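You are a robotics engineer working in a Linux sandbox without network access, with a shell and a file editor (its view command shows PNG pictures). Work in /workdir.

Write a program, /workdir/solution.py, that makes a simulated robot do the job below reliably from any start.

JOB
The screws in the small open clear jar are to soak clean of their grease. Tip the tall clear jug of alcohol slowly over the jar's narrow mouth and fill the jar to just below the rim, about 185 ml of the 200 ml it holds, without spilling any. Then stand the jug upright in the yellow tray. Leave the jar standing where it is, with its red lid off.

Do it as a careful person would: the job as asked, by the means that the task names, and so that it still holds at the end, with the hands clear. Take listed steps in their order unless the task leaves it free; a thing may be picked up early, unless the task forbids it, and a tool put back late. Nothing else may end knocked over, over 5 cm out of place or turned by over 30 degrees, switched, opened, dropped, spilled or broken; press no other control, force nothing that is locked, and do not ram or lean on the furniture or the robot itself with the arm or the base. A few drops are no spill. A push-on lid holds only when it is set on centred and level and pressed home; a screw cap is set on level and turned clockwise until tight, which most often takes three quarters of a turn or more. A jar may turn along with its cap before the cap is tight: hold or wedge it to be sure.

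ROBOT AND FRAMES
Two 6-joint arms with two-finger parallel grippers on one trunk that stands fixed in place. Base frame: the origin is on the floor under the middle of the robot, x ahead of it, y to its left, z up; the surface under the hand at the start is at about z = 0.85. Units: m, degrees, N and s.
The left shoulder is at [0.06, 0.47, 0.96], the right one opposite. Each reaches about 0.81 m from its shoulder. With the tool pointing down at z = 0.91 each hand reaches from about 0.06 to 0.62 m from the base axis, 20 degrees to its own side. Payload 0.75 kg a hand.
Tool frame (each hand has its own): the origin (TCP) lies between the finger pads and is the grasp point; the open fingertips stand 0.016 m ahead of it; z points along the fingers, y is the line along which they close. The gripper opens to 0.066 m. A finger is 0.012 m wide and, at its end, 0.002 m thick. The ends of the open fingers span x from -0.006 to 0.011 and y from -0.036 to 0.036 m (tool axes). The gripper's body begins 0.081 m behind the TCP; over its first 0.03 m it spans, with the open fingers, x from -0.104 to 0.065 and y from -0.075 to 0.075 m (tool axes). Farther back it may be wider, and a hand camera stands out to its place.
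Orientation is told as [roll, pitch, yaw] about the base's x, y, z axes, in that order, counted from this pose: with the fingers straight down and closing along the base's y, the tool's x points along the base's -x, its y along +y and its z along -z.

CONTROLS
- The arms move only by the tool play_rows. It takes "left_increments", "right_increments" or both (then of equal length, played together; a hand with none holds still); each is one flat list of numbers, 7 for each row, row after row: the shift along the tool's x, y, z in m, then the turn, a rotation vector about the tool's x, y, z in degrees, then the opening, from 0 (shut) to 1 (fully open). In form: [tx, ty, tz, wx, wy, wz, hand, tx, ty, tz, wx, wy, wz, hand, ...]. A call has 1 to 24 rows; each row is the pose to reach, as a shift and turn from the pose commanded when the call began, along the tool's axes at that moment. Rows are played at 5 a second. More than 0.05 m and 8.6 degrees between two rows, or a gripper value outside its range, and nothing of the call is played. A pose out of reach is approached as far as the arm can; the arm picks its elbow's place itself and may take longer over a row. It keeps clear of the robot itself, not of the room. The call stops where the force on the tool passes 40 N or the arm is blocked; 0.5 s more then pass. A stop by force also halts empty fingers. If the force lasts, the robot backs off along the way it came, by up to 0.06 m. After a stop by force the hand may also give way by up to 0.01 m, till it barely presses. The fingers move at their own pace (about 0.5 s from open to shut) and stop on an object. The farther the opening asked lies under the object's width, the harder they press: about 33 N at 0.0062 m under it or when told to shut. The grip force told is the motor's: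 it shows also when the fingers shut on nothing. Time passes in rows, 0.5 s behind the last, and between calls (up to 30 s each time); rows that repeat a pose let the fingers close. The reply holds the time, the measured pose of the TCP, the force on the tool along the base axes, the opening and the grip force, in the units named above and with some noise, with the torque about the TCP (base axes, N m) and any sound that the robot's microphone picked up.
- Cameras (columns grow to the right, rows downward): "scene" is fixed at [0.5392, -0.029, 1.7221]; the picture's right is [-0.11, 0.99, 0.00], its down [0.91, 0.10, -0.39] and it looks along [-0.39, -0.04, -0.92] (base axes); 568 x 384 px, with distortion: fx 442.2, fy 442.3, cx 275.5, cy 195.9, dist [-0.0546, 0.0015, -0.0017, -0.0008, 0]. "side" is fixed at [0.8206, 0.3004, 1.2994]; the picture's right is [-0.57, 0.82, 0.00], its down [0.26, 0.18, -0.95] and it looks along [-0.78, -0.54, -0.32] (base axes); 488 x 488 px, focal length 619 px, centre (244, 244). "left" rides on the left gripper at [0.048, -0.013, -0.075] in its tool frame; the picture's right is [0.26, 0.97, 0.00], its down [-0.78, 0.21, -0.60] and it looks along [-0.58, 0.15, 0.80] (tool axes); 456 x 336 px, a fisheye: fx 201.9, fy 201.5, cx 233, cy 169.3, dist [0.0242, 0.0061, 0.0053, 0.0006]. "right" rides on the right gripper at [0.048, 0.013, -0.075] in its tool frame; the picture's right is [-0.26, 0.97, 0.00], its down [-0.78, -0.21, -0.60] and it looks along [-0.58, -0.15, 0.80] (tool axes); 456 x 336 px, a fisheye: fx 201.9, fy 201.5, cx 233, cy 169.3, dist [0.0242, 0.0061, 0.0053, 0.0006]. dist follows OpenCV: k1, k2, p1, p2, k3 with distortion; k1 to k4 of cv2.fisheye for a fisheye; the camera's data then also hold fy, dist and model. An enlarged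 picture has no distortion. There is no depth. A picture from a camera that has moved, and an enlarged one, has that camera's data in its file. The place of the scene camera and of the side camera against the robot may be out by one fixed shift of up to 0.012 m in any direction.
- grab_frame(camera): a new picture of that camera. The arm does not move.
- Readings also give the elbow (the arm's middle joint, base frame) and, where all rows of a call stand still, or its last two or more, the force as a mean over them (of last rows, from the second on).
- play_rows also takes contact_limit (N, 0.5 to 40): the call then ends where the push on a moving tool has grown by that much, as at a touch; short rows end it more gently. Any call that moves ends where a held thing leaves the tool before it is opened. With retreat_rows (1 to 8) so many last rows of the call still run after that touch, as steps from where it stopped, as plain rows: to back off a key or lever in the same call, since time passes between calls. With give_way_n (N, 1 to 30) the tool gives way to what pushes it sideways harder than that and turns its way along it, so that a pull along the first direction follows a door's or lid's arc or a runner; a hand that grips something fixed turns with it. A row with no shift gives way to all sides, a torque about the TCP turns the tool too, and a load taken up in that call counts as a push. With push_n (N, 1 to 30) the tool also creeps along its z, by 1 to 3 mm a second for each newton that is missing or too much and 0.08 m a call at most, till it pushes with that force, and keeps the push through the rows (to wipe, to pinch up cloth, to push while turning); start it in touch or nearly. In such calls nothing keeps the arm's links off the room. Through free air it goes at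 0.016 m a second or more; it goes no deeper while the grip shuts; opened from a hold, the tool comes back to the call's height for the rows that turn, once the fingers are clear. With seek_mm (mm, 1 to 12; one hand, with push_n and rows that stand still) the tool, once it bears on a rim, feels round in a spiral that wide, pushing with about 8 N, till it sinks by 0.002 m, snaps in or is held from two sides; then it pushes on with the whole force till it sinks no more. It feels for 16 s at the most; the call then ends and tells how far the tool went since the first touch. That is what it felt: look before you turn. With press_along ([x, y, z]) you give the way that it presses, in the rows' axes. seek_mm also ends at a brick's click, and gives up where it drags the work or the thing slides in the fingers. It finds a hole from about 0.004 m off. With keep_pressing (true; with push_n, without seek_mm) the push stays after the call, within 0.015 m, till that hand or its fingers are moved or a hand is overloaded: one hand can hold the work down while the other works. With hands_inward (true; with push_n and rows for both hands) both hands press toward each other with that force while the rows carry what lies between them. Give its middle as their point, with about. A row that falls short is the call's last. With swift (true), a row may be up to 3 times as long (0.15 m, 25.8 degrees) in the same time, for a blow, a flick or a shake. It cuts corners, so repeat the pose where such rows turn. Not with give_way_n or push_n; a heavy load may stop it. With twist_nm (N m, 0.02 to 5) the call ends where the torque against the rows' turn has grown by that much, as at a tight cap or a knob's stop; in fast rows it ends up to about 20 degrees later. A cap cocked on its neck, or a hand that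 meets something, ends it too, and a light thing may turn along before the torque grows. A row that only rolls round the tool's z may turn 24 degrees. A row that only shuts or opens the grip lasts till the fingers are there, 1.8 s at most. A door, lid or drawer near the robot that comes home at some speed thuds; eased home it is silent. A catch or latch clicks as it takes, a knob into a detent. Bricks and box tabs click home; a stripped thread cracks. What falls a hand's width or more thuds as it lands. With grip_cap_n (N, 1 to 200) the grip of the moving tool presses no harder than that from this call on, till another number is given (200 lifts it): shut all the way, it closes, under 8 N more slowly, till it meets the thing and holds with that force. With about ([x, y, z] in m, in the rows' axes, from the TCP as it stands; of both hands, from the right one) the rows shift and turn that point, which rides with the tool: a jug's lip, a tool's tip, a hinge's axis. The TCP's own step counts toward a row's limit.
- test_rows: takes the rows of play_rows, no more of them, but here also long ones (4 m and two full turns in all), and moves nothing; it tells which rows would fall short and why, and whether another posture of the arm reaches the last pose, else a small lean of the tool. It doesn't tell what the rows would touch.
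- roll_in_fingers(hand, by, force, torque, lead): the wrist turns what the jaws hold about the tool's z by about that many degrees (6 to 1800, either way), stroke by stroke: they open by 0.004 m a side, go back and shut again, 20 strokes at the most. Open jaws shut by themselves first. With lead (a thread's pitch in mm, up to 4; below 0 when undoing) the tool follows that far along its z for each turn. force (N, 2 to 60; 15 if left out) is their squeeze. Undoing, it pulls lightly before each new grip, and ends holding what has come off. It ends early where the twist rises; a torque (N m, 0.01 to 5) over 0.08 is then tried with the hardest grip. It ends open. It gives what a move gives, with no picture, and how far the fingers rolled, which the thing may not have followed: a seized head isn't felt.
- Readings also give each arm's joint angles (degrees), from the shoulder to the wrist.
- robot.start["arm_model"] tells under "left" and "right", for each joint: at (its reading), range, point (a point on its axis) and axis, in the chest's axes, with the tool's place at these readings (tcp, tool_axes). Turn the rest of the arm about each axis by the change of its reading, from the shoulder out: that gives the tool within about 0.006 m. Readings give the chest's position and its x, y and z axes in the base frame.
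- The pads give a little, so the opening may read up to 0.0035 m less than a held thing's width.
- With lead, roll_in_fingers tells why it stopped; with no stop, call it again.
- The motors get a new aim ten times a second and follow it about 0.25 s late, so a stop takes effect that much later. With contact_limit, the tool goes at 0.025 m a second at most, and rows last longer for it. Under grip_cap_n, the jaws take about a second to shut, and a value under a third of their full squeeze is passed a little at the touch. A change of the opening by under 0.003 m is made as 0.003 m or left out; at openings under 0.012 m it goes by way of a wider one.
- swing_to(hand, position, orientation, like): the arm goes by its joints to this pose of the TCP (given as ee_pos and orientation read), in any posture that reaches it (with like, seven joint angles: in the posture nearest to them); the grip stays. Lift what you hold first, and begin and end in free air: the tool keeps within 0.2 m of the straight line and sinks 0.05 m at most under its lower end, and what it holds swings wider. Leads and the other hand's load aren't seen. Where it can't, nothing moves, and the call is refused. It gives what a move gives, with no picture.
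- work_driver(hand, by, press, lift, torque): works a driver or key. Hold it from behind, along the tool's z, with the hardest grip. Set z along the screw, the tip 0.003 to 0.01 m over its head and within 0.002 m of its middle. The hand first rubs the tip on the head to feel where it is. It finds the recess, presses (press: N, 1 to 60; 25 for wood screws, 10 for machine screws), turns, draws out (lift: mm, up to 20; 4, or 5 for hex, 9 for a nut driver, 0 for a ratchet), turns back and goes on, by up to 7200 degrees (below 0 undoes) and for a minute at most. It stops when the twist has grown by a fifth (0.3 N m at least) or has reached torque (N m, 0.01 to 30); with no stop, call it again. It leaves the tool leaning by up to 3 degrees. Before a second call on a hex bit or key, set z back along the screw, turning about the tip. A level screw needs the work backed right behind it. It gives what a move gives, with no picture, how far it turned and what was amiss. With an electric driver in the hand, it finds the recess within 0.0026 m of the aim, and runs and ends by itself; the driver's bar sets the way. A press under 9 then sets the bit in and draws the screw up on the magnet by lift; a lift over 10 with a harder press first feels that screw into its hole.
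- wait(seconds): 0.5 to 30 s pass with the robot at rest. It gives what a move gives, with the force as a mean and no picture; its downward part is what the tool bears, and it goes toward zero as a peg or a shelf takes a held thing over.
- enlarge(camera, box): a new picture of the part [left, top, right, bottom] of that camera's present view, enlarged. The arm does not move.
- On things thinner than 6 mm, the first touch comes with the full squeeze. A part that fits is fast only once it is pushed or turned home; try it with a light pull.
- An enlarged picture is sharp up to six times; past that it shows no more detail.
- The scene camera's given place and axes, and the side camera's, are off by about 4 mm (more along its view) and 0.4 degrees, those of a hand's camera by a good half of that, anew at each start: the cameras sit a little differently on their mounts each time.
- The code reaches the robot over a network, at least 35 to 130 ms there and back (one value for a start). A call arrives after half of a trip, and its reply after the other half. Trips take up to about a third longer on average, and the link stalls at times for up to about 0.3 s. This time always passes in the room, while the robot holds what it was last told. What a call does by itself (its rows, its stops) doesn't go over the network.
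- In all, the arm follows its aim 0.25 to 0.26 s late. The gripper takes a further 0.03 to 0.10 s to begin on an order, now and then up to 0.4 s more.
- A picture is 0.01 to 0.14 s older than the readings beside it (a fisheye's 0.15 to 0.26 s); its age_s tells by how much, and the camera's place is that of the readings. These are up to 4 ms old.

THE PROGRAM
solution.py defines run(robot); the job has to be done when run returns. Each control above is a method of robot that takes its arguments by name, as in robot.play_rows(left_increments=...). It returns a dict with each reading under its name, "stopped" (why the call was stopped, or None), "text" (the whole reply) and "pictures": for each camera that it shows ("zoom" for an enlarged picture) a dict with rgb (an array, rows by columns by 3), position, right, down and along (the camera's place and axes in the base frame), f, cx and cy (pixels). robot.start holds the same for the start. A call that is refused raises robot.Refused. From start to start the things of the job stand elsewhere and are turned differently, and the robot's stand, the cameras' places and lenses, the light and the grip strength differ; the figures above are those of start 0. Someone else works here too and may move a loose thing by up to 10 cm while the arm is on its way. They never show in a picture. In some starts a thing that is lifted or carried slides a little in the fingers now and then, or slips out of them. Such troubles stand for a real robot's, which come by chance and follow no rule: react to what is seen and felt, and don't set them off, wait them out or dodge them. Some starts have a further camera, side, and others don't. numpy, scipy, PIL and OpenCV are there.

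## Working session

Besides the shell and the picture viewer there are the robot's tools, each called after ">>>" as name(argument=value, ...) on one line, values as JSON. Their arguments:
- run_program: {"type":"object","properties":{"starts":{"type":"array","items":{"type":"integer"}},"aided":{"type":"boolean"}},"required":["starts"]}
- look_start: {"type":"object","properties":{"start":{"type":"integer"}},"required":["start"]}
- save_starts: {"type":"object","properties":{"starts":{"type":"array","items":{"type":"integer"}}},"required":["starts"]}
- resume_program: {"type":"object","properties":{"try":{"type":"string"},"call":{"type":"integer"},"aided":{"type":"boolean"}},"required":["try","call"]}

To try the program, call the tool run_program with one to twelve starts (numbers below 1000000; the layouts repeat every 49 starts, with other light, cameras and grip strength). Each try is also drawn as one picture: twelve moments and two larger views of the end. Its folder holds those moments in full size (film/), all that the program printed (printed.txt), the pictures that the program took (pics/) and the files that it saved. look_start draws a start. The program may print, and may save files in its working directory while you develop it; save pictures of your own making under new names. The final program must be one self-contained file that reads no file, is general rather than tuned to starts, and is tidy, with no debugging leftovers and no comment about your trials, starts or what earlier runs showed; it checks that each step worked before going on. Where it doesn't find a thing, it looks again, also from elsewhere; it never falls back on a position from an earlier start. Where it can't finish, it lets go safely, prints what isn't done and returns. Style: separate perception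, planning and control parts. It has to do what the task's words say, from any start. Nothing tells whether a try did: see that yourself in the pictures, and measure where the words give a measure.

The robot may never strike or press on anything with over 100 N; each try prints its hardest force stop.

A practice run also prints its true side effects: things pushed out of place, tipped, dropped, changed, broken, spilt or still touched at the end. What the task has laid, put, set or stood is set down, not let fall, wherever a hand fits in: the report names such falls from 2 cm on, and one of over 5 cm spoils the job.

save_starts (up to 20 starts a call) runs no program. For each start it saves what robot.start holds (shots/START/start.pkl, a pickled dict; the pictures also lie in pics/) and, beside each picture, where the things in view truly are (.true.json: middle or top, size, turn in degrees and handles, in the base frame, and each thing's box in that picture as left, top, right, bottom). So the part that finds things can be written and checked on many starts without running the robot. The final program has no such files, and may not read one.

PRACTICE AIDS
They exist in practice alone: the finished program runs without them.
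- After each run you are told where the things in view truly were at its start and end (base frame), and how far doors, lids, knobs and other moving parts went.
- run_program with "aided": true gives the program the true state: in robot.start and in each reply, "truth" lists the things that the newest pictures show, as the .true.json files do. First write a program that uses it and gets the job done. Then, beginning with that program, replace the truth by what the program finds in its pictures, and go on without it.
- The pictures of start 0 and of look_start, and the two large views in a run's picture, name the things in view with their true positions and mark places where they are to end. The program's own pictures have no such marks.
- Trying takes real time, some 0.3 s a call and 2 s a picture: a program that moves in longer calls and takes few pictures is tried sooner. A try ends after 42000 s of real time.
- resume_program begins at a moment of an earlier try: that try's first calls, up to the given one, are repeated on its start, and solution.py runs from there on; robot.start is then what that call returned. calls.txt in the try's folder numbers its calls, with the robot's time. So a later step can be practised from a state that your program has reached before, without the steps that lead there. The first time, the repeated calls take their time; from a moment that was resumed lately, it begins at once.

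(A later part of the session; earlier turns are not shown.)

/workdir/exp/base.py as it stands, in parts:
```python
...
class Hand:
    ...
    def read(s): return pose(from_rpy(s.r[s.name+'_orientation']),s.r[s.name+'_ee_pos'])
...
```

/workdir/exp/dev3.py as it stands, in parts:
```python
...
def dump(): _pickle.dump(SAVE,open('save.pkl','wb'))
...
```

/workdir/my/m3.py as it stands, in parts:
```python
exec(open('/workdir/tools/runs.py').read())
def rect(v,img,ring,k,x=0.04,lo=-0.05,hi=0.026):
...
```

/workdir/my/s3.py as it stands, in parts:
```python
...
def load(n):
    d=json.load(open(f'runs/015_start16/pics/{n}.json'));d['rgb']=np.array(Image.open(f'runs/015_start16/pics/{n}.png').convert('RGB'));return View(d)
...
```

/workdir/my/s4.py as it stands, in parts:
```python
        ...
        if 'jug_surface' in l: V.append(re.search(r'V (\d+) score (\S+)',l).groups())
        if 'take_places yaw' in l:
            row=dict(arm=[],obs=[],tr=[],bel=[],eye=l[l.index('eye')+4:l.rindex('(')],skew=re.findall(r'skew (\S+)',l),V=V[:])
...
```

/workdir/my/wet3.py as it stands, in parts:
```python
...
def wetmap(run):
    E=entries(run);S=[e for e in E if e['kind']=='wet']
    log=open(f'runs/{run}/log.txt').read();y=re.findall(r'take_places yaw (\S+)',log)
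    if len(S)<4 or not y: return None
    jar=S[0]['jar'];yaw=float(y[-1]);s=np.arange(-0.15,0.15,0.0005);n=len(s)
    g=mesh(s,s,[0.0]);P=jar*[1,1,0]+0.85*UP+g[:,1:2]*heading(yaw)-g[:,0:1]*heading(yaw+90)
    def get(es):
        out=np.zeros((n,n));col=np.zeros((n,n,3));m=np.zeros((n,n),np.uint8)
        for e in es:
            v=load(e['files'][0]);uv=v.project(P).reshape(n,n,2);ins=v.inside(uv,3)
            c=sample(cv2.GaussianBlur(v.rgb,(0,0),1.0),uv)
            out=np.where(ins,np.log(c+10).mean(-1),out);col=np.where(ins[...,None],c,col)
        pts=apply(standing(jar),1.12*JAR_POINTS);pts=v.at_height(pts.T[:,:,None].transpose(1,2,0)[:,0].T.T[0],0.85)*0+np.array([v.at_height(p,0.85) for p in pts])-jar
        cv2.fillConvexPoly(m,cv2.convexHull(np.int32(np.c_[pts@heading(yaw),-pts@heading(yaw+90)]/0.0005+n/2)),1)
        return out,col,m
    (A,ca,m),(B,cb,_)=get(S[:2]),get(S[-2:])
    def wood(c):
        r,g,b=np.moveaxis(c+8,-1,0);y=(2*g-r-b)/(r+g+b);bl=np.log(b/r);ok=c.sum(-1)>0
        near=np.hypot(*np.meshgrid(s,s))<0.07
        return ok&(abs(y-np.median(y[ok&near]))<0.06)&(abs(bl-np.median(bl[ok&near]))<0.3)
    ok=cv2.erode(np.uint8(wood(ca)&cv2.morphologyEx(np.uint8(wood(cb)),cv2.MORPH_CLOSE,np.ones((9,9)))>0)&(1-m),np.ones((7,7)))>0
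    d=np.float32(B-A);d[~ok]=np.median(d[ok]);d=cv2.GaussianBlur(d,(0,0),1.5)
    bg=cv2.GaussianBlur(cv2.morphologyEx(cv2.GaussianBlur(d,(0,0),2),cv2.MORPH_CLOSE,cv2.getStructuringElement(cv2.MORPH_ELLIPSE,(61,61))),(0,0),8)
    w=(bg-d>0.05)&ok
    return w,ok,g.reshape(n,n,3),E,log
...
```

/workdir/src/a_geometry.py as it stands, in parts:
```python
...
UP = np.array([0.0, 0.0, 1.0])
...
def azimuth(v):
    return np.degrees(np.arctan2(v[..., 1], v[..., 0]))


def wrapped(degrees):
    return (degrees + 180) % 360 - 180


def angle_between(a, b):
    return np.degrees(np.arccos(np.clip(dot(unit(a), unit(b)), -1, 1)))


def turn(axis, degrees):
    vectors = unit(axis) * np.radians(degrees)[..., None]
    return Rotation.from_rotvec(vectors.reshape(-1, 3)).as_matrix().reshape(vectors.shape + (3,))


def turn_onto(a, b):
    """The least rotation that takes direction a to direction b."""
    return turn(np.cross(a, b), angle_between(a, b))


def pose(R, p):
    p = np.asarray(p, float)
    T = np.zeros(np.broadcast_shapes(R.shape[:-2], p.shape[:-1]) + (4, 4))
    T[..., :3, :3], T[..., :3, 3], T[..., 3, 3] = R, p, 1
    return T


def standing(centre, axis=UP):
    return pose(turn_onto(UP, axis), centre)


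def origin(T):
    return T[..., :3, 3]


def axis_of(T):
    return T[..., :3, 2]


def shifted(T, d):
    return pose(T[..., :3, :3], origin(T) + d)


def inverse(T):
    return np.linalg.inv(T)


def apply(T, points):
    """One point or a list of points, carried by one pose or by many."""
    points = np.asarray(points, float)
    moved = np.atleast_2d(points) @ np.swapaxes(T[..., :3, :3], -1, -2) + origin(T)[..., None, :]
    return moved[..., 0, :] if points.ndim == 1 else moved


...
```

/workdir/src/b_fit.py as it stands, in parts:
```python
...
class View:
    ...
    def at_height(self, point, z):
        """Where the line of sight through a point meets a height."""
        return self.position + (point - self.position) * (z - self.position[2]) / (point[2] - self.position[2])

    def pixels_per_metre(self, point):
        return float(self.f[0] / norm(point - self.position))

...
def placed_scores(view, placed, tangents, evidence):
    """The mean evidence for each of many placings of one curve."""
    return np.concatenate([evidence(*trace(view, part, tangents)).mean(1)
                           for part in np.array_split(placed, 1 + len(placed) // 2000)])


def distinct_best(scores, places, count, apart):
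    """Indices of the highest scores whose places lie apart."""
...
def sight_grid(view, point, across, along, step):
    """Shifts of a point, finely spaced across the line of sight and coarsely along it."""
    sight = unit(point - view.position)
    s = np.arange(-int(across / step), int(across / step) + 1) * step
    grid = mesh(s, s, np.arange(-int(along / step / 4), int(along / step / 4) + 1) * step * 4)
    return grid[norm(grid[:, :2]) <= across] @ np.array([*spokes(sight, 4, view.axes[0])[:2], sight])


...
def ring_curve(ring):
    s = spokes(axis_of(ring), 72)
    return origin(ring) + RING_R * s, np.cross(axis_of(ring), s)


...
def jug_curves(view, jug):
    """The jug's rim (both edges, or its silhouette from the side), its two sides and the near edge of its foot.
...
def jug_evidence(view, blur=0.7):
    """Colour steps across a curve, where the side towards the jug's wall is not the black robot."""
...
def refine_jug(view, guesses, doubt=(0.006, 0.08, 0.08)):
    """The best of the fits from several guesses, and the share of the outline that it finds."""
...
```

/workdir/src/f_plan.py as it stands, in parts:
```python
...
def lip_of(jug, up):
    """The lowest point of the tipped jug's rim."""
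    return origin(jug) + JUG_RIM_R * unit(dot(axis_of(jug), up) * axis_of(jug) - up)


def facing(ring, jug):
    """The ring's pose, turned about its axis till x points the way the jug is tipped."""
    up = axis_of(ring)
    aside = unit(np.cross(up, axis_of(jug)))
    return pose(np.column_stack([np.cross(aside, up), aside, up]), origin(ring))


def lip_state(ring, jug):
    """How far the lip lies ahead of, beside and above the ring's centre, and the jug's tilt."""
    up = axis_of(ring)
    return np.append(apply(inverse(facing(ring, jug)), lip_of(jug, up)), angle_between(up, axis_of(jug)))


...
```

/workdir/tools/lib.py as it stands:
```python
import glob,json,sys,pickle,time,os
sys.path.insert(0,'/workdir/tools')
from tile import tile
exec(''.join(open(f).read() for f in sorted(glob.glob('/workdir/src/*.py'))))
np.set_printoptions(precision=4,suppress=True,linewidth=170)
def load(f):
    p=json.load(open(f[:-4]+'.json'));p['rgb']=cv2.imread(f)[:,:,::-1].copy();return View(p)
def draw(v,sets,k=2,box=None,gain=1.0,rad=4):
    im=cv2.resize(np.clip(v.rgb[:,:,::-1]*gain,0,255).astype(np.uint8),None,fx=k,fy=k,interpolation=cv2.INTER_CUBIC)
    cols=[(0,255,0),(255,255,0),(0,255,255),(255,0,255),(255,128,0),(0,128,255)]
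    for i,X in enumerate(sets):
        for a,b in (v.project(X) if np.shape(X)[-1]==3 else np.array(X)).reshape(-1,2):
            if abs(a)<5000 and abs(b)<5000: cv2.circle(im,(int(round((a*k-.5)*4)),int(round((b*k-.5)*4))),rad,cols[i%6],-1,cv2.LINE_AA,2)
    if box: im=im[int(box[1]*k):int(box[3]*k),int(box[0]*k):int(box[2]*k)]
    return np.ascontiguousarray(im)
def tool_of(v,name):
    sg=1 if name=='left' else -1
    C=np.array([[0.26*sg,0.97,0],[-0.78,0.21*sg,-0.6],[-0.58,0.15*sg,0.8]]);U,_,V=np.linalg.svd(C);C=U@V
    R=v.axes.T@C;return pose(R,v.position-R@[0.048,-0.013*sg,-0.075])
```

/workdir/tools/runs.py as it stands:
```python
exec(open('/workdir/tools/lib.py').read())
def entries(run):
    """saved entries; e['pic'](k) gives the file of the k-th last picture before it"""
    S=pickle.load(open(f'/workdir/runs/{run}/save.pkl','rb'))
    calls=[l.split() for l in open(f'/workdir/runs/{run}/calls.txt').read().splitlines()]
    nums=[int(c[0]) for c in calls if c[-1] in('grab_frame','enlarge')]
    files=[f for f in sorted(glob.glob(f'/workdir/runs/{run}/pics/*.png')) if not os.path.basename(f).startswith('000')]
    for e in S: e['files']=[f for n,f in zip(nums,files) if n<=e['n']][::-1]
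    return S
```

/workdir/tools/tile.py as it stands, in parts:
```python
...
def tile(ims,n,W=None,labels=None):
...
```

```bash
cd /workdir; python my/m1.py 016_34:131 016_34:334 016_22:80 016_17:151; ls runs; cat tools/tile.py
```

```text
003_start6
004_start0
005_start0
006_start0
006_start49
007_start15
007_start19
007_start27
007_start31
007_start6
007_start9
008_start0
008_start2
008_start3
008_start4
009_start0
009_start12
009_start2
009_start20
009_start25
009_start3
009_start4
009_start9
010_start102
010_start151
010_start200
010_start249
010_start298
010_start347
010_start396
010_start4
010_start445
010_start494
010_start53
010_start543
011_start0
011_start1
011_start102
011_start12
011_start2
011_start20
011_start21
011_start25
011_start3
011_start4
011_start494
011_start9
012_start0
012_start1
012_start14
012_start2
012_start20
012_start21
012_start24
012_start25
012_start27
012_start38
012_start4
012_start7
013_start24
014_start24
015_start1
015_start11
015_start14
015_start16
015_start21
015_start24
015_start25
015_start28
015_start30
015_start37
015_start38
015_start5
016_start10
016_start13
016_start17
016_start18
016_start22
016_start23
016_start26
016_start29
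016_start32
016_start33
016_start34
016_start8
import cv2,sys,numpy as np,os
def tile(ims,n,W=None,labels=None):
    if W is None: W=max(i.shape[1] for i in ims)
    ims=[cv2.resize(i,(W,int(round(i.shape[0]*W/i.shape[1]))),interpolation=cv2.INTER_CUBIC if W>i.shape[1] else cv2.INTER_AREA) for i in ims]
    if labels:
        for i,l in zip(ims,labels): cv2.putText(i,str(l),(4,16),0,0.5,(0,255,0),1,cv2.LINE_AA)
    rows=[]
    for r in range(0,len(ims),n):
        g=ims[r:r+n];H=max(i.shape[0] for i in g)
        M=np.zeros((H,n*W,3),np.uint8)
        for k,i in enumerate(g): M[:i.shape[0],k*W:(k+1)*W]=i
        rows.append(M)
    return np.vstack(rows)
if __name__=='__main__':
    out,n,W=sys.argv[1],int(sys.argv[2]),int(sys.argv[3])
    fs=sys.argv[4:]
    cv2.imwrite(out,tile([cv2.imread(f) for f in fs],n,W,[os.path.basename(f)[:-4] for f in fs]))
```

View /workdir/my/a.png

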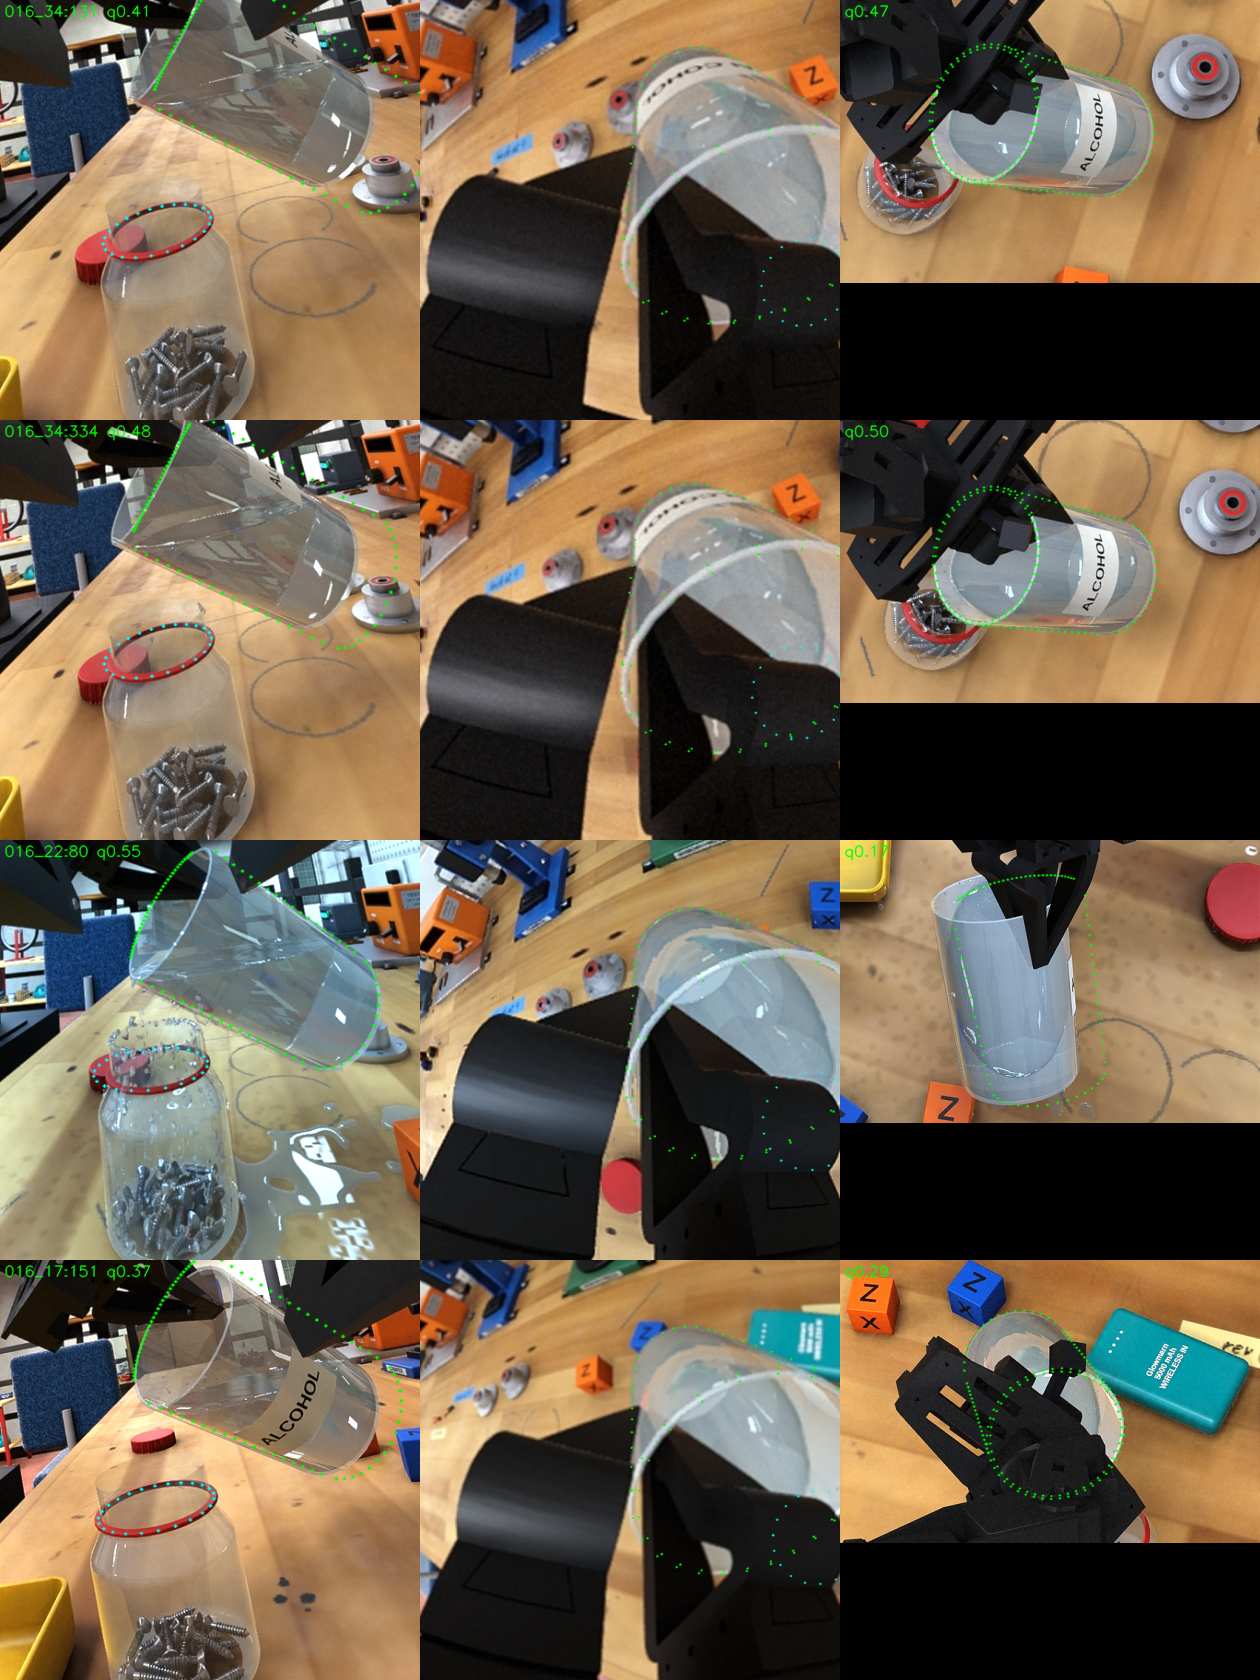

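```bash
cd /workdir; cat > my/ds.py <<'E'
exec(open('tools/runs.py').read())
D=[]
for run in sorted(os.listdir('runs')):
    if run[:3]<'012' or run[:3] in('013','014'): continue
    try: E=entries(run)
    except Exception as e: print(run,e);continue
    jar=None;last=-1;k=0
    log=open(f'runs/{run}/log.txt').read().splitlines()
    tp=[(int(l.split()[1][1:]),l.split()) for l in log if ' take_places yaw' in l]
    for i,e in enumerate(E):
        if e['kind']=='wet': jar=e['jar']
        if e['kind']!='measure': continue
        j=max(k for k in range(i) if E[k]['kind']=='track')
        fits=[x for x in E[j:i] if x['kind']=='fit_jug'];side=[x for x in E[j:i] if x['kind']=='side']
        if not side or not fits: continue
        t=[x for x in tp if x[0]<e['n']][-1]
        k=k+1 if t[0]==last else 0;last=t[0]
        tl=[l for l in log if ' track ' in l and l.split()[1]=='#%d'%E[j]['n']]
        w=tl[0].split('tilt')[1].split() if tl else []
        true=float(w[1]) if len(w)>2 else None
        name=[x for x in E[:i] if x['kind']=='play'][-1]['name']
        D.append(dict(id=run.replace('_start','_')+':%d'%e['n'],k=k,att=(run,t[0]),yaw=float(t[1][4]),skew=float(t[1][6]),jar=jar,m={a:b for a,b in e.items() if a!='files'},tool=E[j]['tool'],hand=E[j]['files'][0],side=side[0]['files'][0],
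          sguess=fits[0]['guess'],sfit=fits[0]['fit'],sq=fits[0]['q'],above=fits[1]['files'][0] if len(fits)>1 else None,aguess=fits[1]['guess'] if len(fits)>1 else None,afit=fits[1]['fit'] if len(fits)>1 else None,aq=fits[1]['q'] if len(fits)>1 else None,true=true,name=name))
pickle.dump(D,open('my/ds.pkl','wb'));print(len(D),sum(d['k']==0 for d in D),sum(d['above'] is not None for d in D),sum(d['true'] is not None for d in D))
E
python my/ds.py; python - <<'E'
import pickle,numpy as np
D=pickle.load(open('/workdir/my/ds.pkl','rb'))
for d in D:
    if d['k']==0: print(d['id'],d['name'],d['yaw'],d['skew'],'sq %.2f'%d['sq'],d['aq'] and '%.2f'%d['aq'],d['true'],'%.1f'%d['m']['exp'][3],[ (None if x['m'].get('hand') is None else round(x['m']['hand']*1e3)) for x in D if x['att']==d['att'] and 'hand' in x['m']])
E
grep -m3 "" runs/015_start1/printed.txt; python - <<'E'
import json,glob
print(open(sorted(glob.glob('/workdir/shots/*/pics/*scene.true.json'))[0]).read()[:1500])
E
```

```text
195 50 144 107
012_0:39 right -40.0 -35.0 sq 0.50 0.24 45.0 45.5 [3, 3, 2]
012_1:37 right -90.0 -35.0 sq 0.47 0.34 52.0 51.3 [4, 2, 1]
012_14:100 left 90.0 0.0 sq 0.51 0.40 52.0 51.3 [-6, -5, -3]
012_2:41 right -180.0 50.0 sq 0.53 0.56 48.0 47.8 [None, None, None]
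012_20:33 right -90.0 -20.0 sq 0.41 0.53 51.0 51.1 [1, 1, 0]
012_21:37 right -90.0 -35.0 sq 0.49 0.23 50.0 49.7 [2, 3, 2, 0]
012_24:39 right -100.0 -50.0 sq 0.41 0.25 43.0 42.8 [-1]
012_25:37 right -80.0 -35.0 sq 0.41 0.30 49.0 48.3 [5, 5, 5]
012_27:39 right -90.0 -35.0 sq 0.48 0.44 45.0 44.3 [7, 7, 5]
012_38:177 left -160.0 -50.0 sq 0.40 0.35 43.0 41.6 [None, None, None]
012_4:127 right 150.0 35.0 sq 0.59 0.30 48.0 48.3 [None, None]
012_4:156 right -100.0 0.0 sq 0.48 0.37 49.0 48.7 [2, 0, -1]
012_7:124 left 120.0 0.0 sq 0.46 0.27 42.0 41.7 [4, 1, 2]
015_1:37 right -80.0 -20.0 sq 0.45 0.40 51.0 50.4 [4, 5, 5]
015_11:110 left 80.0 0.0 sq 0.39 0.41 45.0 44.9 [-1, 1, 0]
015_14:109 left 90.0 0.0 sq 0.52 0.41 52.0 51.5 [-7, -3, -4]
015_16:35 right -80.0 -35.0 sq 0.44 0.55 46.0 45.8 [2, 4, 4]
015_21:37 right -80.0 -20.0 sq 0.44 0.34 49.0 48.4 [0, 3, 4]
015_24:39 right -80.0 -50.0 sq 0.47 0.26 41.0 41.4 [4, 2, 3]
015_25:36 right -80.0 -50.0 sq 0.36 0.46 49.0 47.7 [4, 1, 4]
015_28:151 left 100.0 0.0 sq 0.32 0.20 65.0 62.7 [None, None, None]
015_28:177 left 120.0 0.0 sq 0.35 0.21 66.0 62.8 [25, 25, 25, 25]
015_28:299 left 100.0 0.0 sq 0.33 0.19 62.0 60.9 [22, 0, 1]
015_30:35 right -70.0 -35.0 sq 0.44 0.48 48.0 48.6 [None, 0, 1]
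015_37:113 left 100.0 0.0 sq 0.42 0.45 49.0 49.7 [-11, -9, -7]
015_38:112 left 110.0 0.0 sq 0.42 0.34 42.0 42.1 [10, 0, 1]
015_5:38 left 110.0 0.0 sq 0.46 0.58 47.0 46.9 [4, 0, 1]
016_10:104 left 90.0 0.0 sq 0.43 0.36 None 41.7 [-2, -2, -2]
016_13:85 right -90.0 0.0 sq 0.41 0.44 None 51.3 [-2, 2, 4]
016_17:113 left 100.0 -20.0 sq 0.33 0.38 None 50.9 [None, None, None]
016_17:147 left -150.0 -35.0 sq 0.33 0.21 None 51.2 [None, None, None]
016_17:181 left 80.0 0.0 sq 0.36 0.55 None 51.3 [-6, -4, -3, -3]
016_18:39 right 150.0 35.0 sq 0.46 0.39 None 44.4 [None, None, None]
016_22:76 left -150.0 -35.0 sq 0.39 0.54 None 53.9 [None, None, None]
016_22:103 left -170.0 -50.0 sq 0.54 0.56 None 54.8 [None, None, None]
016_22:179 left -150.0 -35.0 sq 0.42 0.48 None 47.5 [None, None, None]
016_22:210 left 70.0 0.0 sq 0.50 0.24 None 48.3 [-2, 0, 1]
016_23:126 left 90.0 0.0 sq 0.47 0.45 None 42.3 [5, 1, 1]
016_26:35 right -100.0 0.0 sq 0.40 0.37 None 41.3 [3, 2, 1]
016_29:35 right -80.0 -50.0 sq 0.45 0.37 None 40.9 [4, 3, 2]
016_32:35 right -80.0 -50.0 sq 0.39 0.31 None 43.2 [5, 4, 4]
016_33:39 right -50.0 -35.0 sq 0.36 0.56 None 47.2 [10, 2, 1, None]
016_33:76 right -80.0 0.0 sq 0.35 0.42 None 56.9 [None, 3, 3]
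016_34:131 left -160.0 -35.0 sq 0.41 0.47 None 48.2 [None, None]
016_34:162 left 90.0 0.0 sq 0.28 None None 48.3 []
016_34:227 left -160.0 -35.0 sq 0.42 0.41 None 48.1 [None]
016_34:259 left -140.0 -20.0 sq 0.38 0.36 None 48.0 [None]
016_34:330 left -160.0 -35.0 sq 0.37 0.39 None 46.6 [None, None, None]
016_34:410 left -160.0 -35.0 sq 0.40 0.47 None 42.1 [None, None, None, None]
016_8:81 left 110.0 0.0 sq 0.51 0.31 None 40.2 [-3, 1, 0]
Done: the jar holds about 192 ml and the jug stands in the tray.
{"time_s": 0.0, "things": [{"name": "alcohol jug", "centre": [0.435, -0.108, 0.91], "size": [0.084, 0.082, 0.12], "yaw": 132.0, "tilt": 0, "foot_top_z": [0.85, 0.97], "box": [210, 286, 260, 341]}, {"name": "screw jar", "centre": [0.347, 0.03, 0.891], "size": [0.066, 0.066, 0.083], "yaw": -93.0, "tilt": 0, "foot_top_z": [0.85, 0.933], "box": [299, 261, 336, 301]}, {"name": "kitting tray floor", "top": [0.275, -0.119, 0.853], "size": [0.176, 0.116], "yaw": -90.0}, {"name": "kitting tray", "centre": [0.275, -0.119, 0.865], "size": [0.2, 0.14, 0.03], "yaw": -90.0, "tilt": 0, "foot_top_z": [0.85, 0.88], "box": [191, 200, 299, 279]}, {"name": "lid", "centre": [0.35, 0.25, 0.857], "size": [0.056, 0.056, 0.015], "yaw": -90.0, "tilt": 0, "foot_top_z": [0.85, 0.865], "box": [413, 282, 444, 313]}, {"name": "test cube", "centre": [0.55, 0.1, 0.865], "size": [0.03, 0.03, 0.03], "yaw": -80.0, "tilt": 0, "foot_top_z": [0.85, 0.88], "box": [336, 389, 356, 398]}, {"name": "power bank", "centre": [0.55, -0.27, 0.86], "size": [0.062, 0.11, 0.02], "yaw": 10.0, "tilt": 0, "foot_top_z": [0.85, 0.87], "box": [112, 353, 175, 392]}, {"name": "test cube", "centre": [0.58, 0.03, 0.865], "size": [0.03, 0.03, 0.03], "yaw": -105.0, "tilt": 0, "foot_top_z": [0.85, 0.88]}, {"name": "power bank", "centre": [0.56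, -0.12, 0.86], "size": [0.062, 0.11, 0.02], "yaw": -10.0, "tilt": 0, "foot_top_z": [0.85, 0.87], "box": [190, 364, 257, 399]}, {"name": "battery drawer", "centre": [0.39, -0.321, 0.743], "handles": [
```

```bash
cd /workdir; cat > my/j1.py <<'E'
exec(open('tools/runs.py').read())
D=pickle.load(open('my/ds.pkl','rb'))
def search_tipped(view,guess,up,across,along,yaws,tilts,count=8,step=None,lean=0.08):
    step=step or max(0.0015,across/12)
    coarse=jug_evidence(view,max(0.7,0.5*step*view.pixels_per_metre(origin(guess))))
    shifts=sight_grid(view,origin(guess),across,along,step)
    lip=lip_of(guess,up);found=[]
    for yaw in yaws:
      for tilt in tilts:
        R=turn(up,yaw)@turn(np.cross(up,axis_of(guess)),tilt)
        g=pose(R,lip-R@lip)@guess
        points,tangents=jug_curves(view,g)
        scores=placed_scores(view,points[::2]+shifts[:,None],tangents[::2],coarse)
        found+=[(scores[i],shifted(g,shifts[i])) for i in distinct_best(scores,shifts,2,0.006)]
    found.sort(key=lambda f:-f[0])
    return refine_jug(view,[f[1] for f in found[:count]],(0.01,lean,lean))
if __name__=='__main__':
  sel=[d for d in D if d['k']==0] if len(sys.argv)<2 else [d for d in D if d['id'] in sys.argv[1:]]
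  out={}
  for d in sel:
    t=time.time();v=load(d['side']);ring=d['m']['ring']
    f,q=search_tipped(v,d['sguess'],axis_of(ring),0.024,0.04,[-10,-5,0,5,10],[-3,0,3])
    s=lip_state(ring,f);t1=time.time()-t
    line='%-11s side %.2f->%.2f  [%5.1f %5.1f %5.1f %5.1f] dyaw %5.1f'%(d['id'],d['sq'],q,*(s[:3]*1e3),s[3],wrapped(azimuth(axis_of(f)@turn_onto(UP,axis_of(ring)))-azimuth(axis_of(d['sguess'])@turn_onto(UP,axis_of(ring)))))
    fa=None
    if d['above']:
        v=load(d['above'])
        fa,qa=search_tipped(v,d['aguess'],UP,0.04,0.0,[-8,-4,0,4,8],[-3,0,3])
        r=facing(standing(d['jar']),fa);lip=v.at_height(lip_of(fa,UP),d['jar'][2]+s[2]);a=apply(inverse(r),lip)
        line+=' | above %.2f->%.2f [%5.1f %5.1f  %5.1f] dyaw %5.1f'%(d['aq'],qa,a[0]*1e3,a[1]*1e3,angle_between(UP,axis_of(fa)),wrapped(azimuth(axis_of(fa))-azimuth(axis_of(d['aguess']))))
    print(line,'| hand',None if d['m'].get('hand') is None else round(d['m']['hand']*1e3),'arm %.1f'%d['m']['exp'][3],'true',d['true'],'%.1f %.1f'%(t1,time.time()-t),flush=True)
    out[d['id']]=(f,q,fa,qa if fa is not None else 0)
  pickle.dump(out,open('my/j1.pkl','wb'))
E
python my/j1.py
```

```text
012_0:39    side 0.50->0.50  [  5.7   6.8  71.1  45.3] dyaw   3.5 | above 0.24->0.26 [ -0.5  34.3   39.8] dyaw  15.5 | hand 3 arm 45.5 true 45.0 1.2 1.5
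012_1:37    side 0.47->0.51  [  9.4  47.5  48.6  52.2] dyaw   2.5 | above 0.34->0.35 [ -4.1   7.9   52.4] dyaw   2.1 | hand 4 arm 51.3 true 52.0 1.2 1.6
012_14:100  side 0.51->0.51  [  8.8   3.4  67.5  51.4] dyaw  -6.4 | above 0.40->0.43 [  7.8  -4.4   51.4] dyaw   0.5 | hand -6 arm 51.3 true 52.0 1.1 1.4
012_2:41    side 0.53->0.59  [  3.9  11.6  66.7  47.0] dyaw  16.2 | above 0.56->0.56 [  4.5  -0.6   47.7] dyaw   2.1 | hand None arm 47.8 true 48.0 1.1 1.4
012_20:33   side 0.41->0.41  [ -1.4   0.8  63.9  50.8] dyaw  -1.6 | above 0.53->0.54 [ -0.4   1.3   50.6] dyaw  -1.8 | hand 1 arm 51.1 true 51.0 1.1 1.4
012_21:37   side 0.49->0.53  [  2.7  40.2  53.5  49.5] dyaw   0.4 | above 0.23->0.24 [-39.7   7.8   47.4] dyaw  11.5 | hand 2 arm 49.7 true 50.0 1.1 1.5
012_24:39   side 0.41->0.43  [  0.2  -1.1  71.9  42.5] dyaw   1.5 | above 0.25->0.27 [-31.1 -16.2   36.7] dyaw  -2.6 | hand -1 arm 42.8 true 43.0 1.1 1.4
012_25:37   side 0.41->0.43  [ -2.5  -1.1  65.4  49.1] dyaw   3.9 | above 0.30->0.30 [  0.4   1.4   48.7] dyaw   2.7 | hand 5 arm 48.3 true 49.0 1.2 1.6
012_27:39   side 0.48->0.48  [  6.7   0.1  76.4  44.6] dyaw  -6.7 | above 0.44->0.44 [  6.4   4.7   44.9] dyaw   1.4 | hand 7 arm 44.3 true 45.0 1.2 1.6
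012_38:177  side 0.40->0.48  [-11.3 -48.1  56.8  42.4] dyaw  -5.1 | above 0.35->0.35 [  7.3   7.2   42.8] dyaw   3.0 | hand None arm 41.6 true 43.0 1.2 1.6
012_4:127   side 0.59->0.59  [  5.8  10.4  59.6  47.4] dyaw   2.0 | above 0.30->0.31 [-29.4  18.8   38.9] dyaw   5.9 | hand None arm 48.3 true 48.0 1.2 1.6
012_4:156   side 0.48->0.55  [  9.4  40.8  48.2  48.8] dyaw  -0.8 | above 0.37->0.36 [  1.3   1.7   48.1] dyaw  -1.6 | hand 2 arm 48.7 true 49.0 1.1 1.5
012_7:124   side 0.46->0.48  [  2.8   7.3  65.6  41.6] dyaw  -4.3 | above 0.27->0.27 [  2.0   3.5   41.1] dyaw   1.8 | hand 4 arm 41.7 true 42.0 1.2 1.6
015_1:37    side 0.45->0.44  [ -4.2  -0.3  56.6  51.0] dyaw   1.1 | above 0.40->0.40 [ -2.1   0.5   49.6] dyaw  -0.3 | hand 4 arm 50.4 true 51.0 1.2 1.5
015_11:110  side 0.39->0.40  [ -3.7   3.9  74.8  44.5] dyaw  10.7 | above 0.41->0.40 [ -8.2   2.6   37.7] dyaw   3.7 | hand -1 arm 44.9 true 45.0 1.2 1.5
015_14:109  side 0.52->0.51  [  4.5   2.1  67.7  51.7] dyaw  -5.9 | above 0.41->0.42 [  5.5  -4.8   51.5] dyaw   0.7 | hand -7 arm 51.5 true 52.0 1.2 1.5
015_16:35   side 0.44->0.44  [ -1.6  -5.2  70.1  45.7] dyaw  -0.2 | above 0.55->0.55 [ -0.5   1.0   46.7] dyaw   1.6 | hand 2 arm 45.8 true 46.0 1.2 1.5
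015_21:37   side 0.44->0.44  [ -3.3  -1.4  62.2  49.0] dyaw   9.0 | above 0.34->0.34 [ -3.0   1.2   49.4] dyaw   1.2 | hand 0 arm 48.4 true 49.0 1.2 1.6
015_24:39   side 0.47->0.47  [  0.2   3.9  73.2  41.4] dyaw  -0.9 | above 0.26->0.34 [-11.9  -8.8   32.1] dyaw -10.6 | hand 4 arm 41.4 true 41.0 1.1 1.5
015_25:36   side 0.36->0.40  [ 17.8  39.5  58.9  49.7] dyaw   7.3 | above 0.46->0.47 [ -2.8   1.9   49.2] dyaw   2.8 | hand 4 arm 47.7 true 49.0 1.1 1.3
015_28:151  side 0.32->0.39  [ 30.9 -42.2  43.1  66.8] dyaw -11.3 | above 0.20->0.42 [-21.7  13.8   65.7] dyaw  -6.7 | hand None arm 62.7 true 65.0 1.2 1.5
015_28:177  side 0.35->0.42  [-16.0 -65.1  26.8  69.9] dyaw -18.0 | above 0.21->0.57 [-24.8  15.4   64.7] dyaw  -4.8 | hand 25 arm 62.8 true 66.0 1.1 1.4
015_28:299  side 0.33->0.39  [ -3.1 -12.5  38.3  60.7] dyaw   6.1 | above 0.19->0.54 [-13.2  11.5   59.0] dyaw  -4.7 | hand 22 arm 60.9 true 62.0 1.1 1.3
015_30:35   side 0.44->0.46  [  6.1  12.5  68.4  44.0] dyaw   1.7 | above 0.48->0.48 [  4.6   1.0   47.9] dyaw  -3.7 | hand None arm 48.6 true 48.0 1.1 1.4
015_37:113  side 0.42->0.43  [  1.4   0.2  69.5  49.3] dyaw   5.7 | above 0.45->0.45 [  0.5  -5.0   48.3] dyaw   2.2 | hand -11 arm 49.7 true 49.0 1.1 1.4
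015_38:112  side 0.42->0.42  [  2.0  11.1  58.8  42.5] dyaw  -7.2 | above 0.34->0.34 [  2.8   2.5   39.7] dyaw  -1.8 | hand 10 arm 42.1 true 42.0 1.2 1.5
015_5:38    side 0.46->0.46  [ -3.4   4.7  59.1  46.8] dyaw  -0.3 | above 0.58->0.58 [ -3.5   1.5   46.5] dyaw  -0.2 | hand 4 arm 46.9 true 47.0 1.2 1.5
016_10:104  side 0.43->0.46  [  5.6  13.3  69.1  40.7] dyaw  15.0 | above 0.36->0.36 [  7.9   1.0   42.2] dyaw   2.4 | hand -2 arm 41.7 true None 1.2 1.5
016_13:85   side 0.41->0.44  [  6.9  33.7  58.1  51.4] dyaw   8.8 | above 0.44->0.44 [  1.3   3.9   49.7] dyaw  -0.4 | hand -2 arm 51.3 true None 1.2 1.5
016_17:113  side 0.33->0.36  [ -0.6  10.9  72.8  52.8] dyaw  -9.7 | above 0.38->0.53 [ -0.7  -3.2   53.7] dyaw  -4.8 | hand None arm 50.9 true None 1.1 1.4
016_17:147  side 0.33->0.48  [ -8.4  -8.8  62.6  51.5] dyaw  12.9 | above 0.21->0.26 [-12.3  34.9   45.8] dyaw  -9.8 | hand None arm 51.2 true None 1.2 1.5
016_17:181  side 0.36->0.37  [ -3.1 -17.0  67.4  49.8] dyaw  -3.4 | above 0.55->0.57 [  0.8  -5.2   53.0] dyaw  -3.6 | hand -6 arm 51.3 true None 1.2 1.5
016_18:39   side 0.46->0.55  [ -2.7  32.9  63.9  44.7] dyaw   3.2 | above 0.39->0.39 [ -1.7   8.9   44.4] dyaw  -1.8 | hand None arm 44.4 true None 1.2 1.5
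016_22:76   side 0.39->0.50  [ -4.2 -56.0  52.8  54.9] dyaw -21.6 | above 0.54->0.54 [  9.5  -1.5   54.1] dyaw  -3.6 | hand None arm 53.9 true None 1.1 1.3
016_22:103  side 0.54->0.54  [  2.5  -4.6  61.2  55.2] dyaw  -2.6 | above 0.56->0.56 [  7.8   5.0   53.1] dyaw  -1.9 | hand None arm 54.8 true None 1.1 1.3
016_22:179  side 0.42->0.51  [ -9.1 -40.5  56.9  45.4] dyaw -22.2 | above 0.48->0.48 [  6.2   0.2   48.2] dyaw  -2.2 | hand None arm 47.5 true None 1.2 1.5
016_22:210  side 0.50->0.51  [  9.2  -8.7  47.4  50.2] dyaw  -5.2 | above 0.24->0.23 [  5.1   7.0   44.4] dyaw   5.4 | hand -2 arm 48.3 true None 1.1 1.5
016_23:126  side 0.47->0.47  [  0.1   5.8  68.7  42.3] dyaw   0.5 | above 0.45->0.45 [ -0.9   0.9   39.6] dyaw  -1.6 | hand 5 arm 42.3 true None 1.1 1.4
016_26:35   side 0.40->0.41  [ -0.9   5.4  70.5  41.8] dyaw   3.8 | above 0.37->0.37 [ -1.5   0.4   39.4] dyaw   0.1 | hand 3 arm 41.3 true None 1.1 1.5
016_29:35   side 0.45->0.45  [ -1.1  -1.4  67.9  40.5] dyaw  -6.2 | above 0.37->0.37 [  1.6   1.7   40.0] dyaw  -2.4 | hand 4 arm 40.9 true None 1.2 1.5
016_32:35   side 0.39->0.39  [ 15.5  36.5  66.5  44.0] dyaw   3.6 | above 0.31->0.37 [-19.9 -21.7   32.1] dyaw -13.8 | hand 5 arm 43.2 true None 1.2 1.5
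016_33:39   side 0.36->0.44  [ -0.5   9.3  71.7  47.4] dyaw -13.3 | above 0.56->0.56 [ -0.7   3.7   45.5] dyaw  -5.1 | hand 10 arm 47.2 true None 1.2 1.4
016_33:76   side 0.35->0.40  [ -2.1  -1.2  63.6  55.7] dyaw -13.5 | above 0.42->0.43 [ -0.4   1.9   55.1] dyaw  -2.8 | hand None arm 56.9 true None 1.2 1.4
016_34:131  side 0.41->0.62  [ -3.6 -59.6  51.8  51.1] dyaw  -5.9 | above 0.47->0.47 [ -0.9 -11.1   50.1] dyaw   5.6 | hand None arm 48.2 true None 1.2 1.5
016_34:162  side 0.28->0.38  [ -0.5   7.6  62.6  50.0] dyaw  -5.4 | hand None arm 48.3 true None 1.0 1.0
016_34:227  side 0.42->0.60  [ -0.5 -56.1  54.1  50.9] dyaw  -4.0 | above 0.41->0.41 [  2.5 -11.2   49.8] dyaw   5.0 | hand None arm 48.1 true None 1.0 1.3
016_34:259  side 0.38->0.51  [ -3.1 -26.1  68.1  48.2] dyaw   6.1 | above 0.36->0.36 [  1.6 -11.5   49.0] dyaw   5.3 | hand None arm 48.0 true None 1.1 1.5
016_34:330  side 0.37->0.54  [ -8.1 -18.0  53.6  51.1] dyaw   8.8 | above 0.39->0.48 [ -6.0  -7.5   49.8] dyaw   6.0 | hand None arm 46.6 true None 1.1 1.4
016_34:410  side 0.40->0.58  [ -5.2 -69.7  54.3  45.1] dyaw  -8.7 | above 0.47->0.48 [ -6.8 -11.0   44.8] dyaw   7.4 | hand None arm 42.1 true None 1.0 1.3
016_8:81    side 0.51->0.51  [  4.1   9.0  68.8  39.6] dyaw   6.3 | above 0.31->0.34 [ -8.4  -7.3   28.2] dyaw  -1.1 | hand -3 arm 40.2 true None 1.0 1.3
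```

```bash
cd /workdir; cat > my/j2.py <<'E'
exec(open('tools/runs.py').read())
D={d['id']:d for d in pickle.load(open('my/ds.pkl','rb'))};F=pickle.load(open('my/j1.pkl','rb'))
ims=[];labs=[]
for a in sys.argv[1:]:
    d=D[a];f,q,fa,qa=F[a]
    v=load(d['side']);g=170/np.percentile(v.rgb,80)
    ims.append(draw(v,[jug_curves(v,f)[0],ring_curve(d['m']['ring'])[0][::3]],1,gain=g,rad=5)[::-1,::-1].copy());labs.append(a+' q%.2f'%q)
    if d['above']:
        v=load(d['above']);g=170/np.percentile(v.rgb,80)
        ims.append(draw(v,[jug_curves(v,fa)[0],ring_curve(standing(d['jar']))[0][::3]],1,gain=g));labs.append('q%.2f'%qa)
    else: ims.append(np.zeros((9,9,3),np.uint8));labs.append('')
cv2.imwrite('my/a.png',tile(ims,4,480,labs))
E
python my/j2.py 016_34:131 012_1:37 016_22:76 012_38:177 016_17:181 016_33:39
```

```text
(no output)
```

View /workdir/my/a.png

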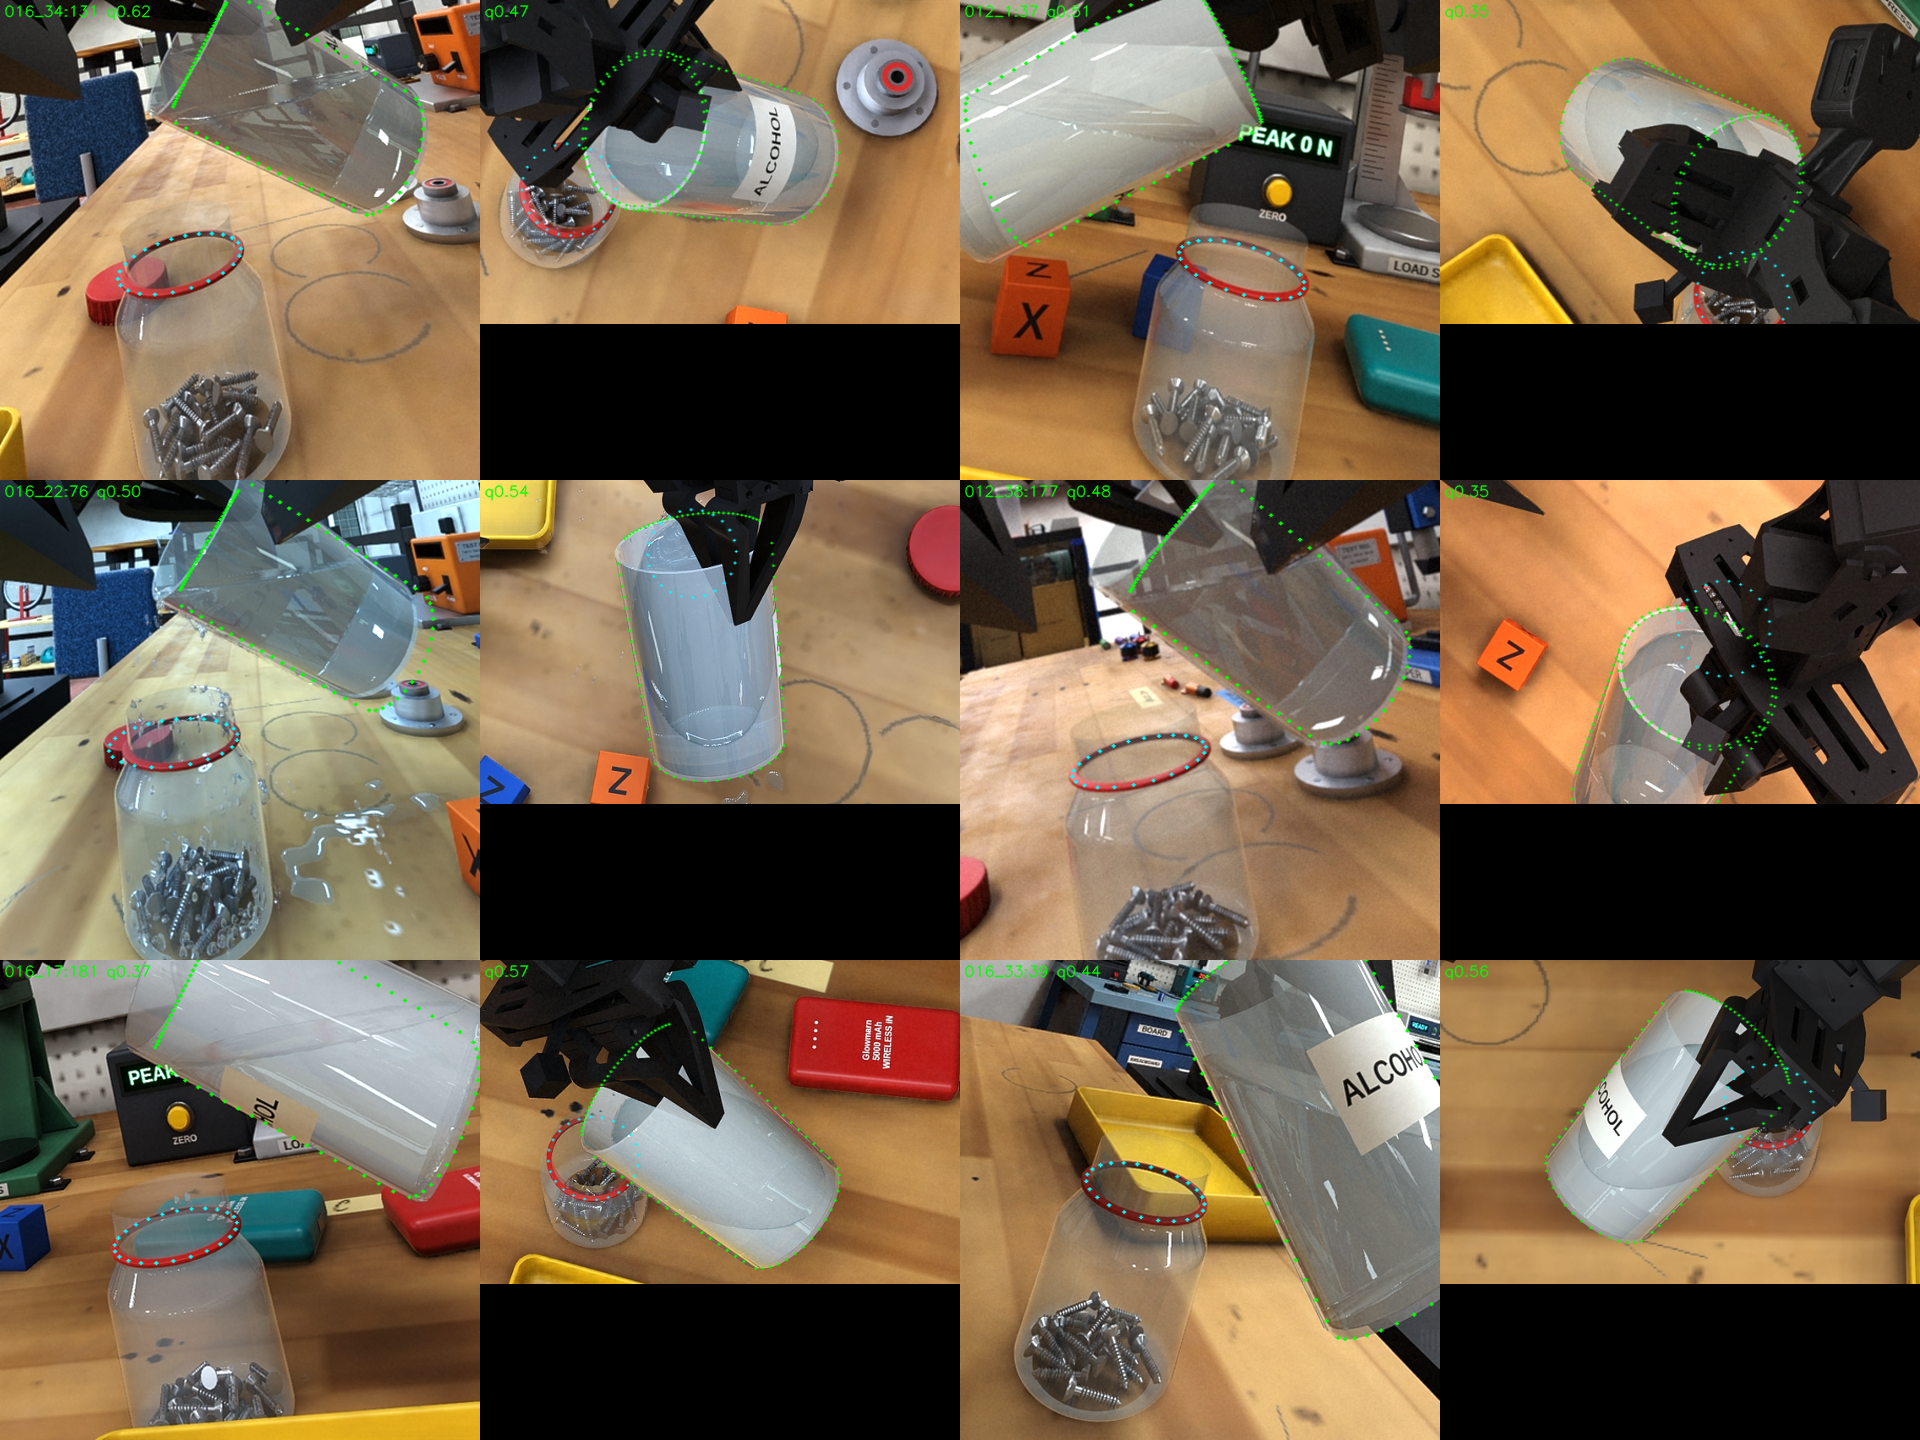

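```bash
cd /workdir; python - <<'E'
exec(open('tools/runs.py').read())
D={d['id']:d for d in pickle.load(open('my/ds.pkl','rb'))}
ims=[];labs=[]
for a in ['016_34:334','016_17:189','016_33:47','012_1:45','016_8:89','015_5:46']:
    if a not in D: a=[k for k in D if k.split(':')[0]==a.split(':')[0] and D[k]['k']==2][0]
    v=load(D[a]['side']);g=170/np.percentile(v.rgb,80);print(v.rgb.shape)
    ims.append(draw(v,[],1,gain=g)[::-1,::-1].copy());labs.append(a)
cv2.imwrite('my/a.png',tile(ims,3,640,labs))
E
```

```text
(456, 456, 3)
(456, 456, 3)
(456, 456, 3)
(456, 456, 3)
(456, 456, 3)
(456, 456, 3)
```

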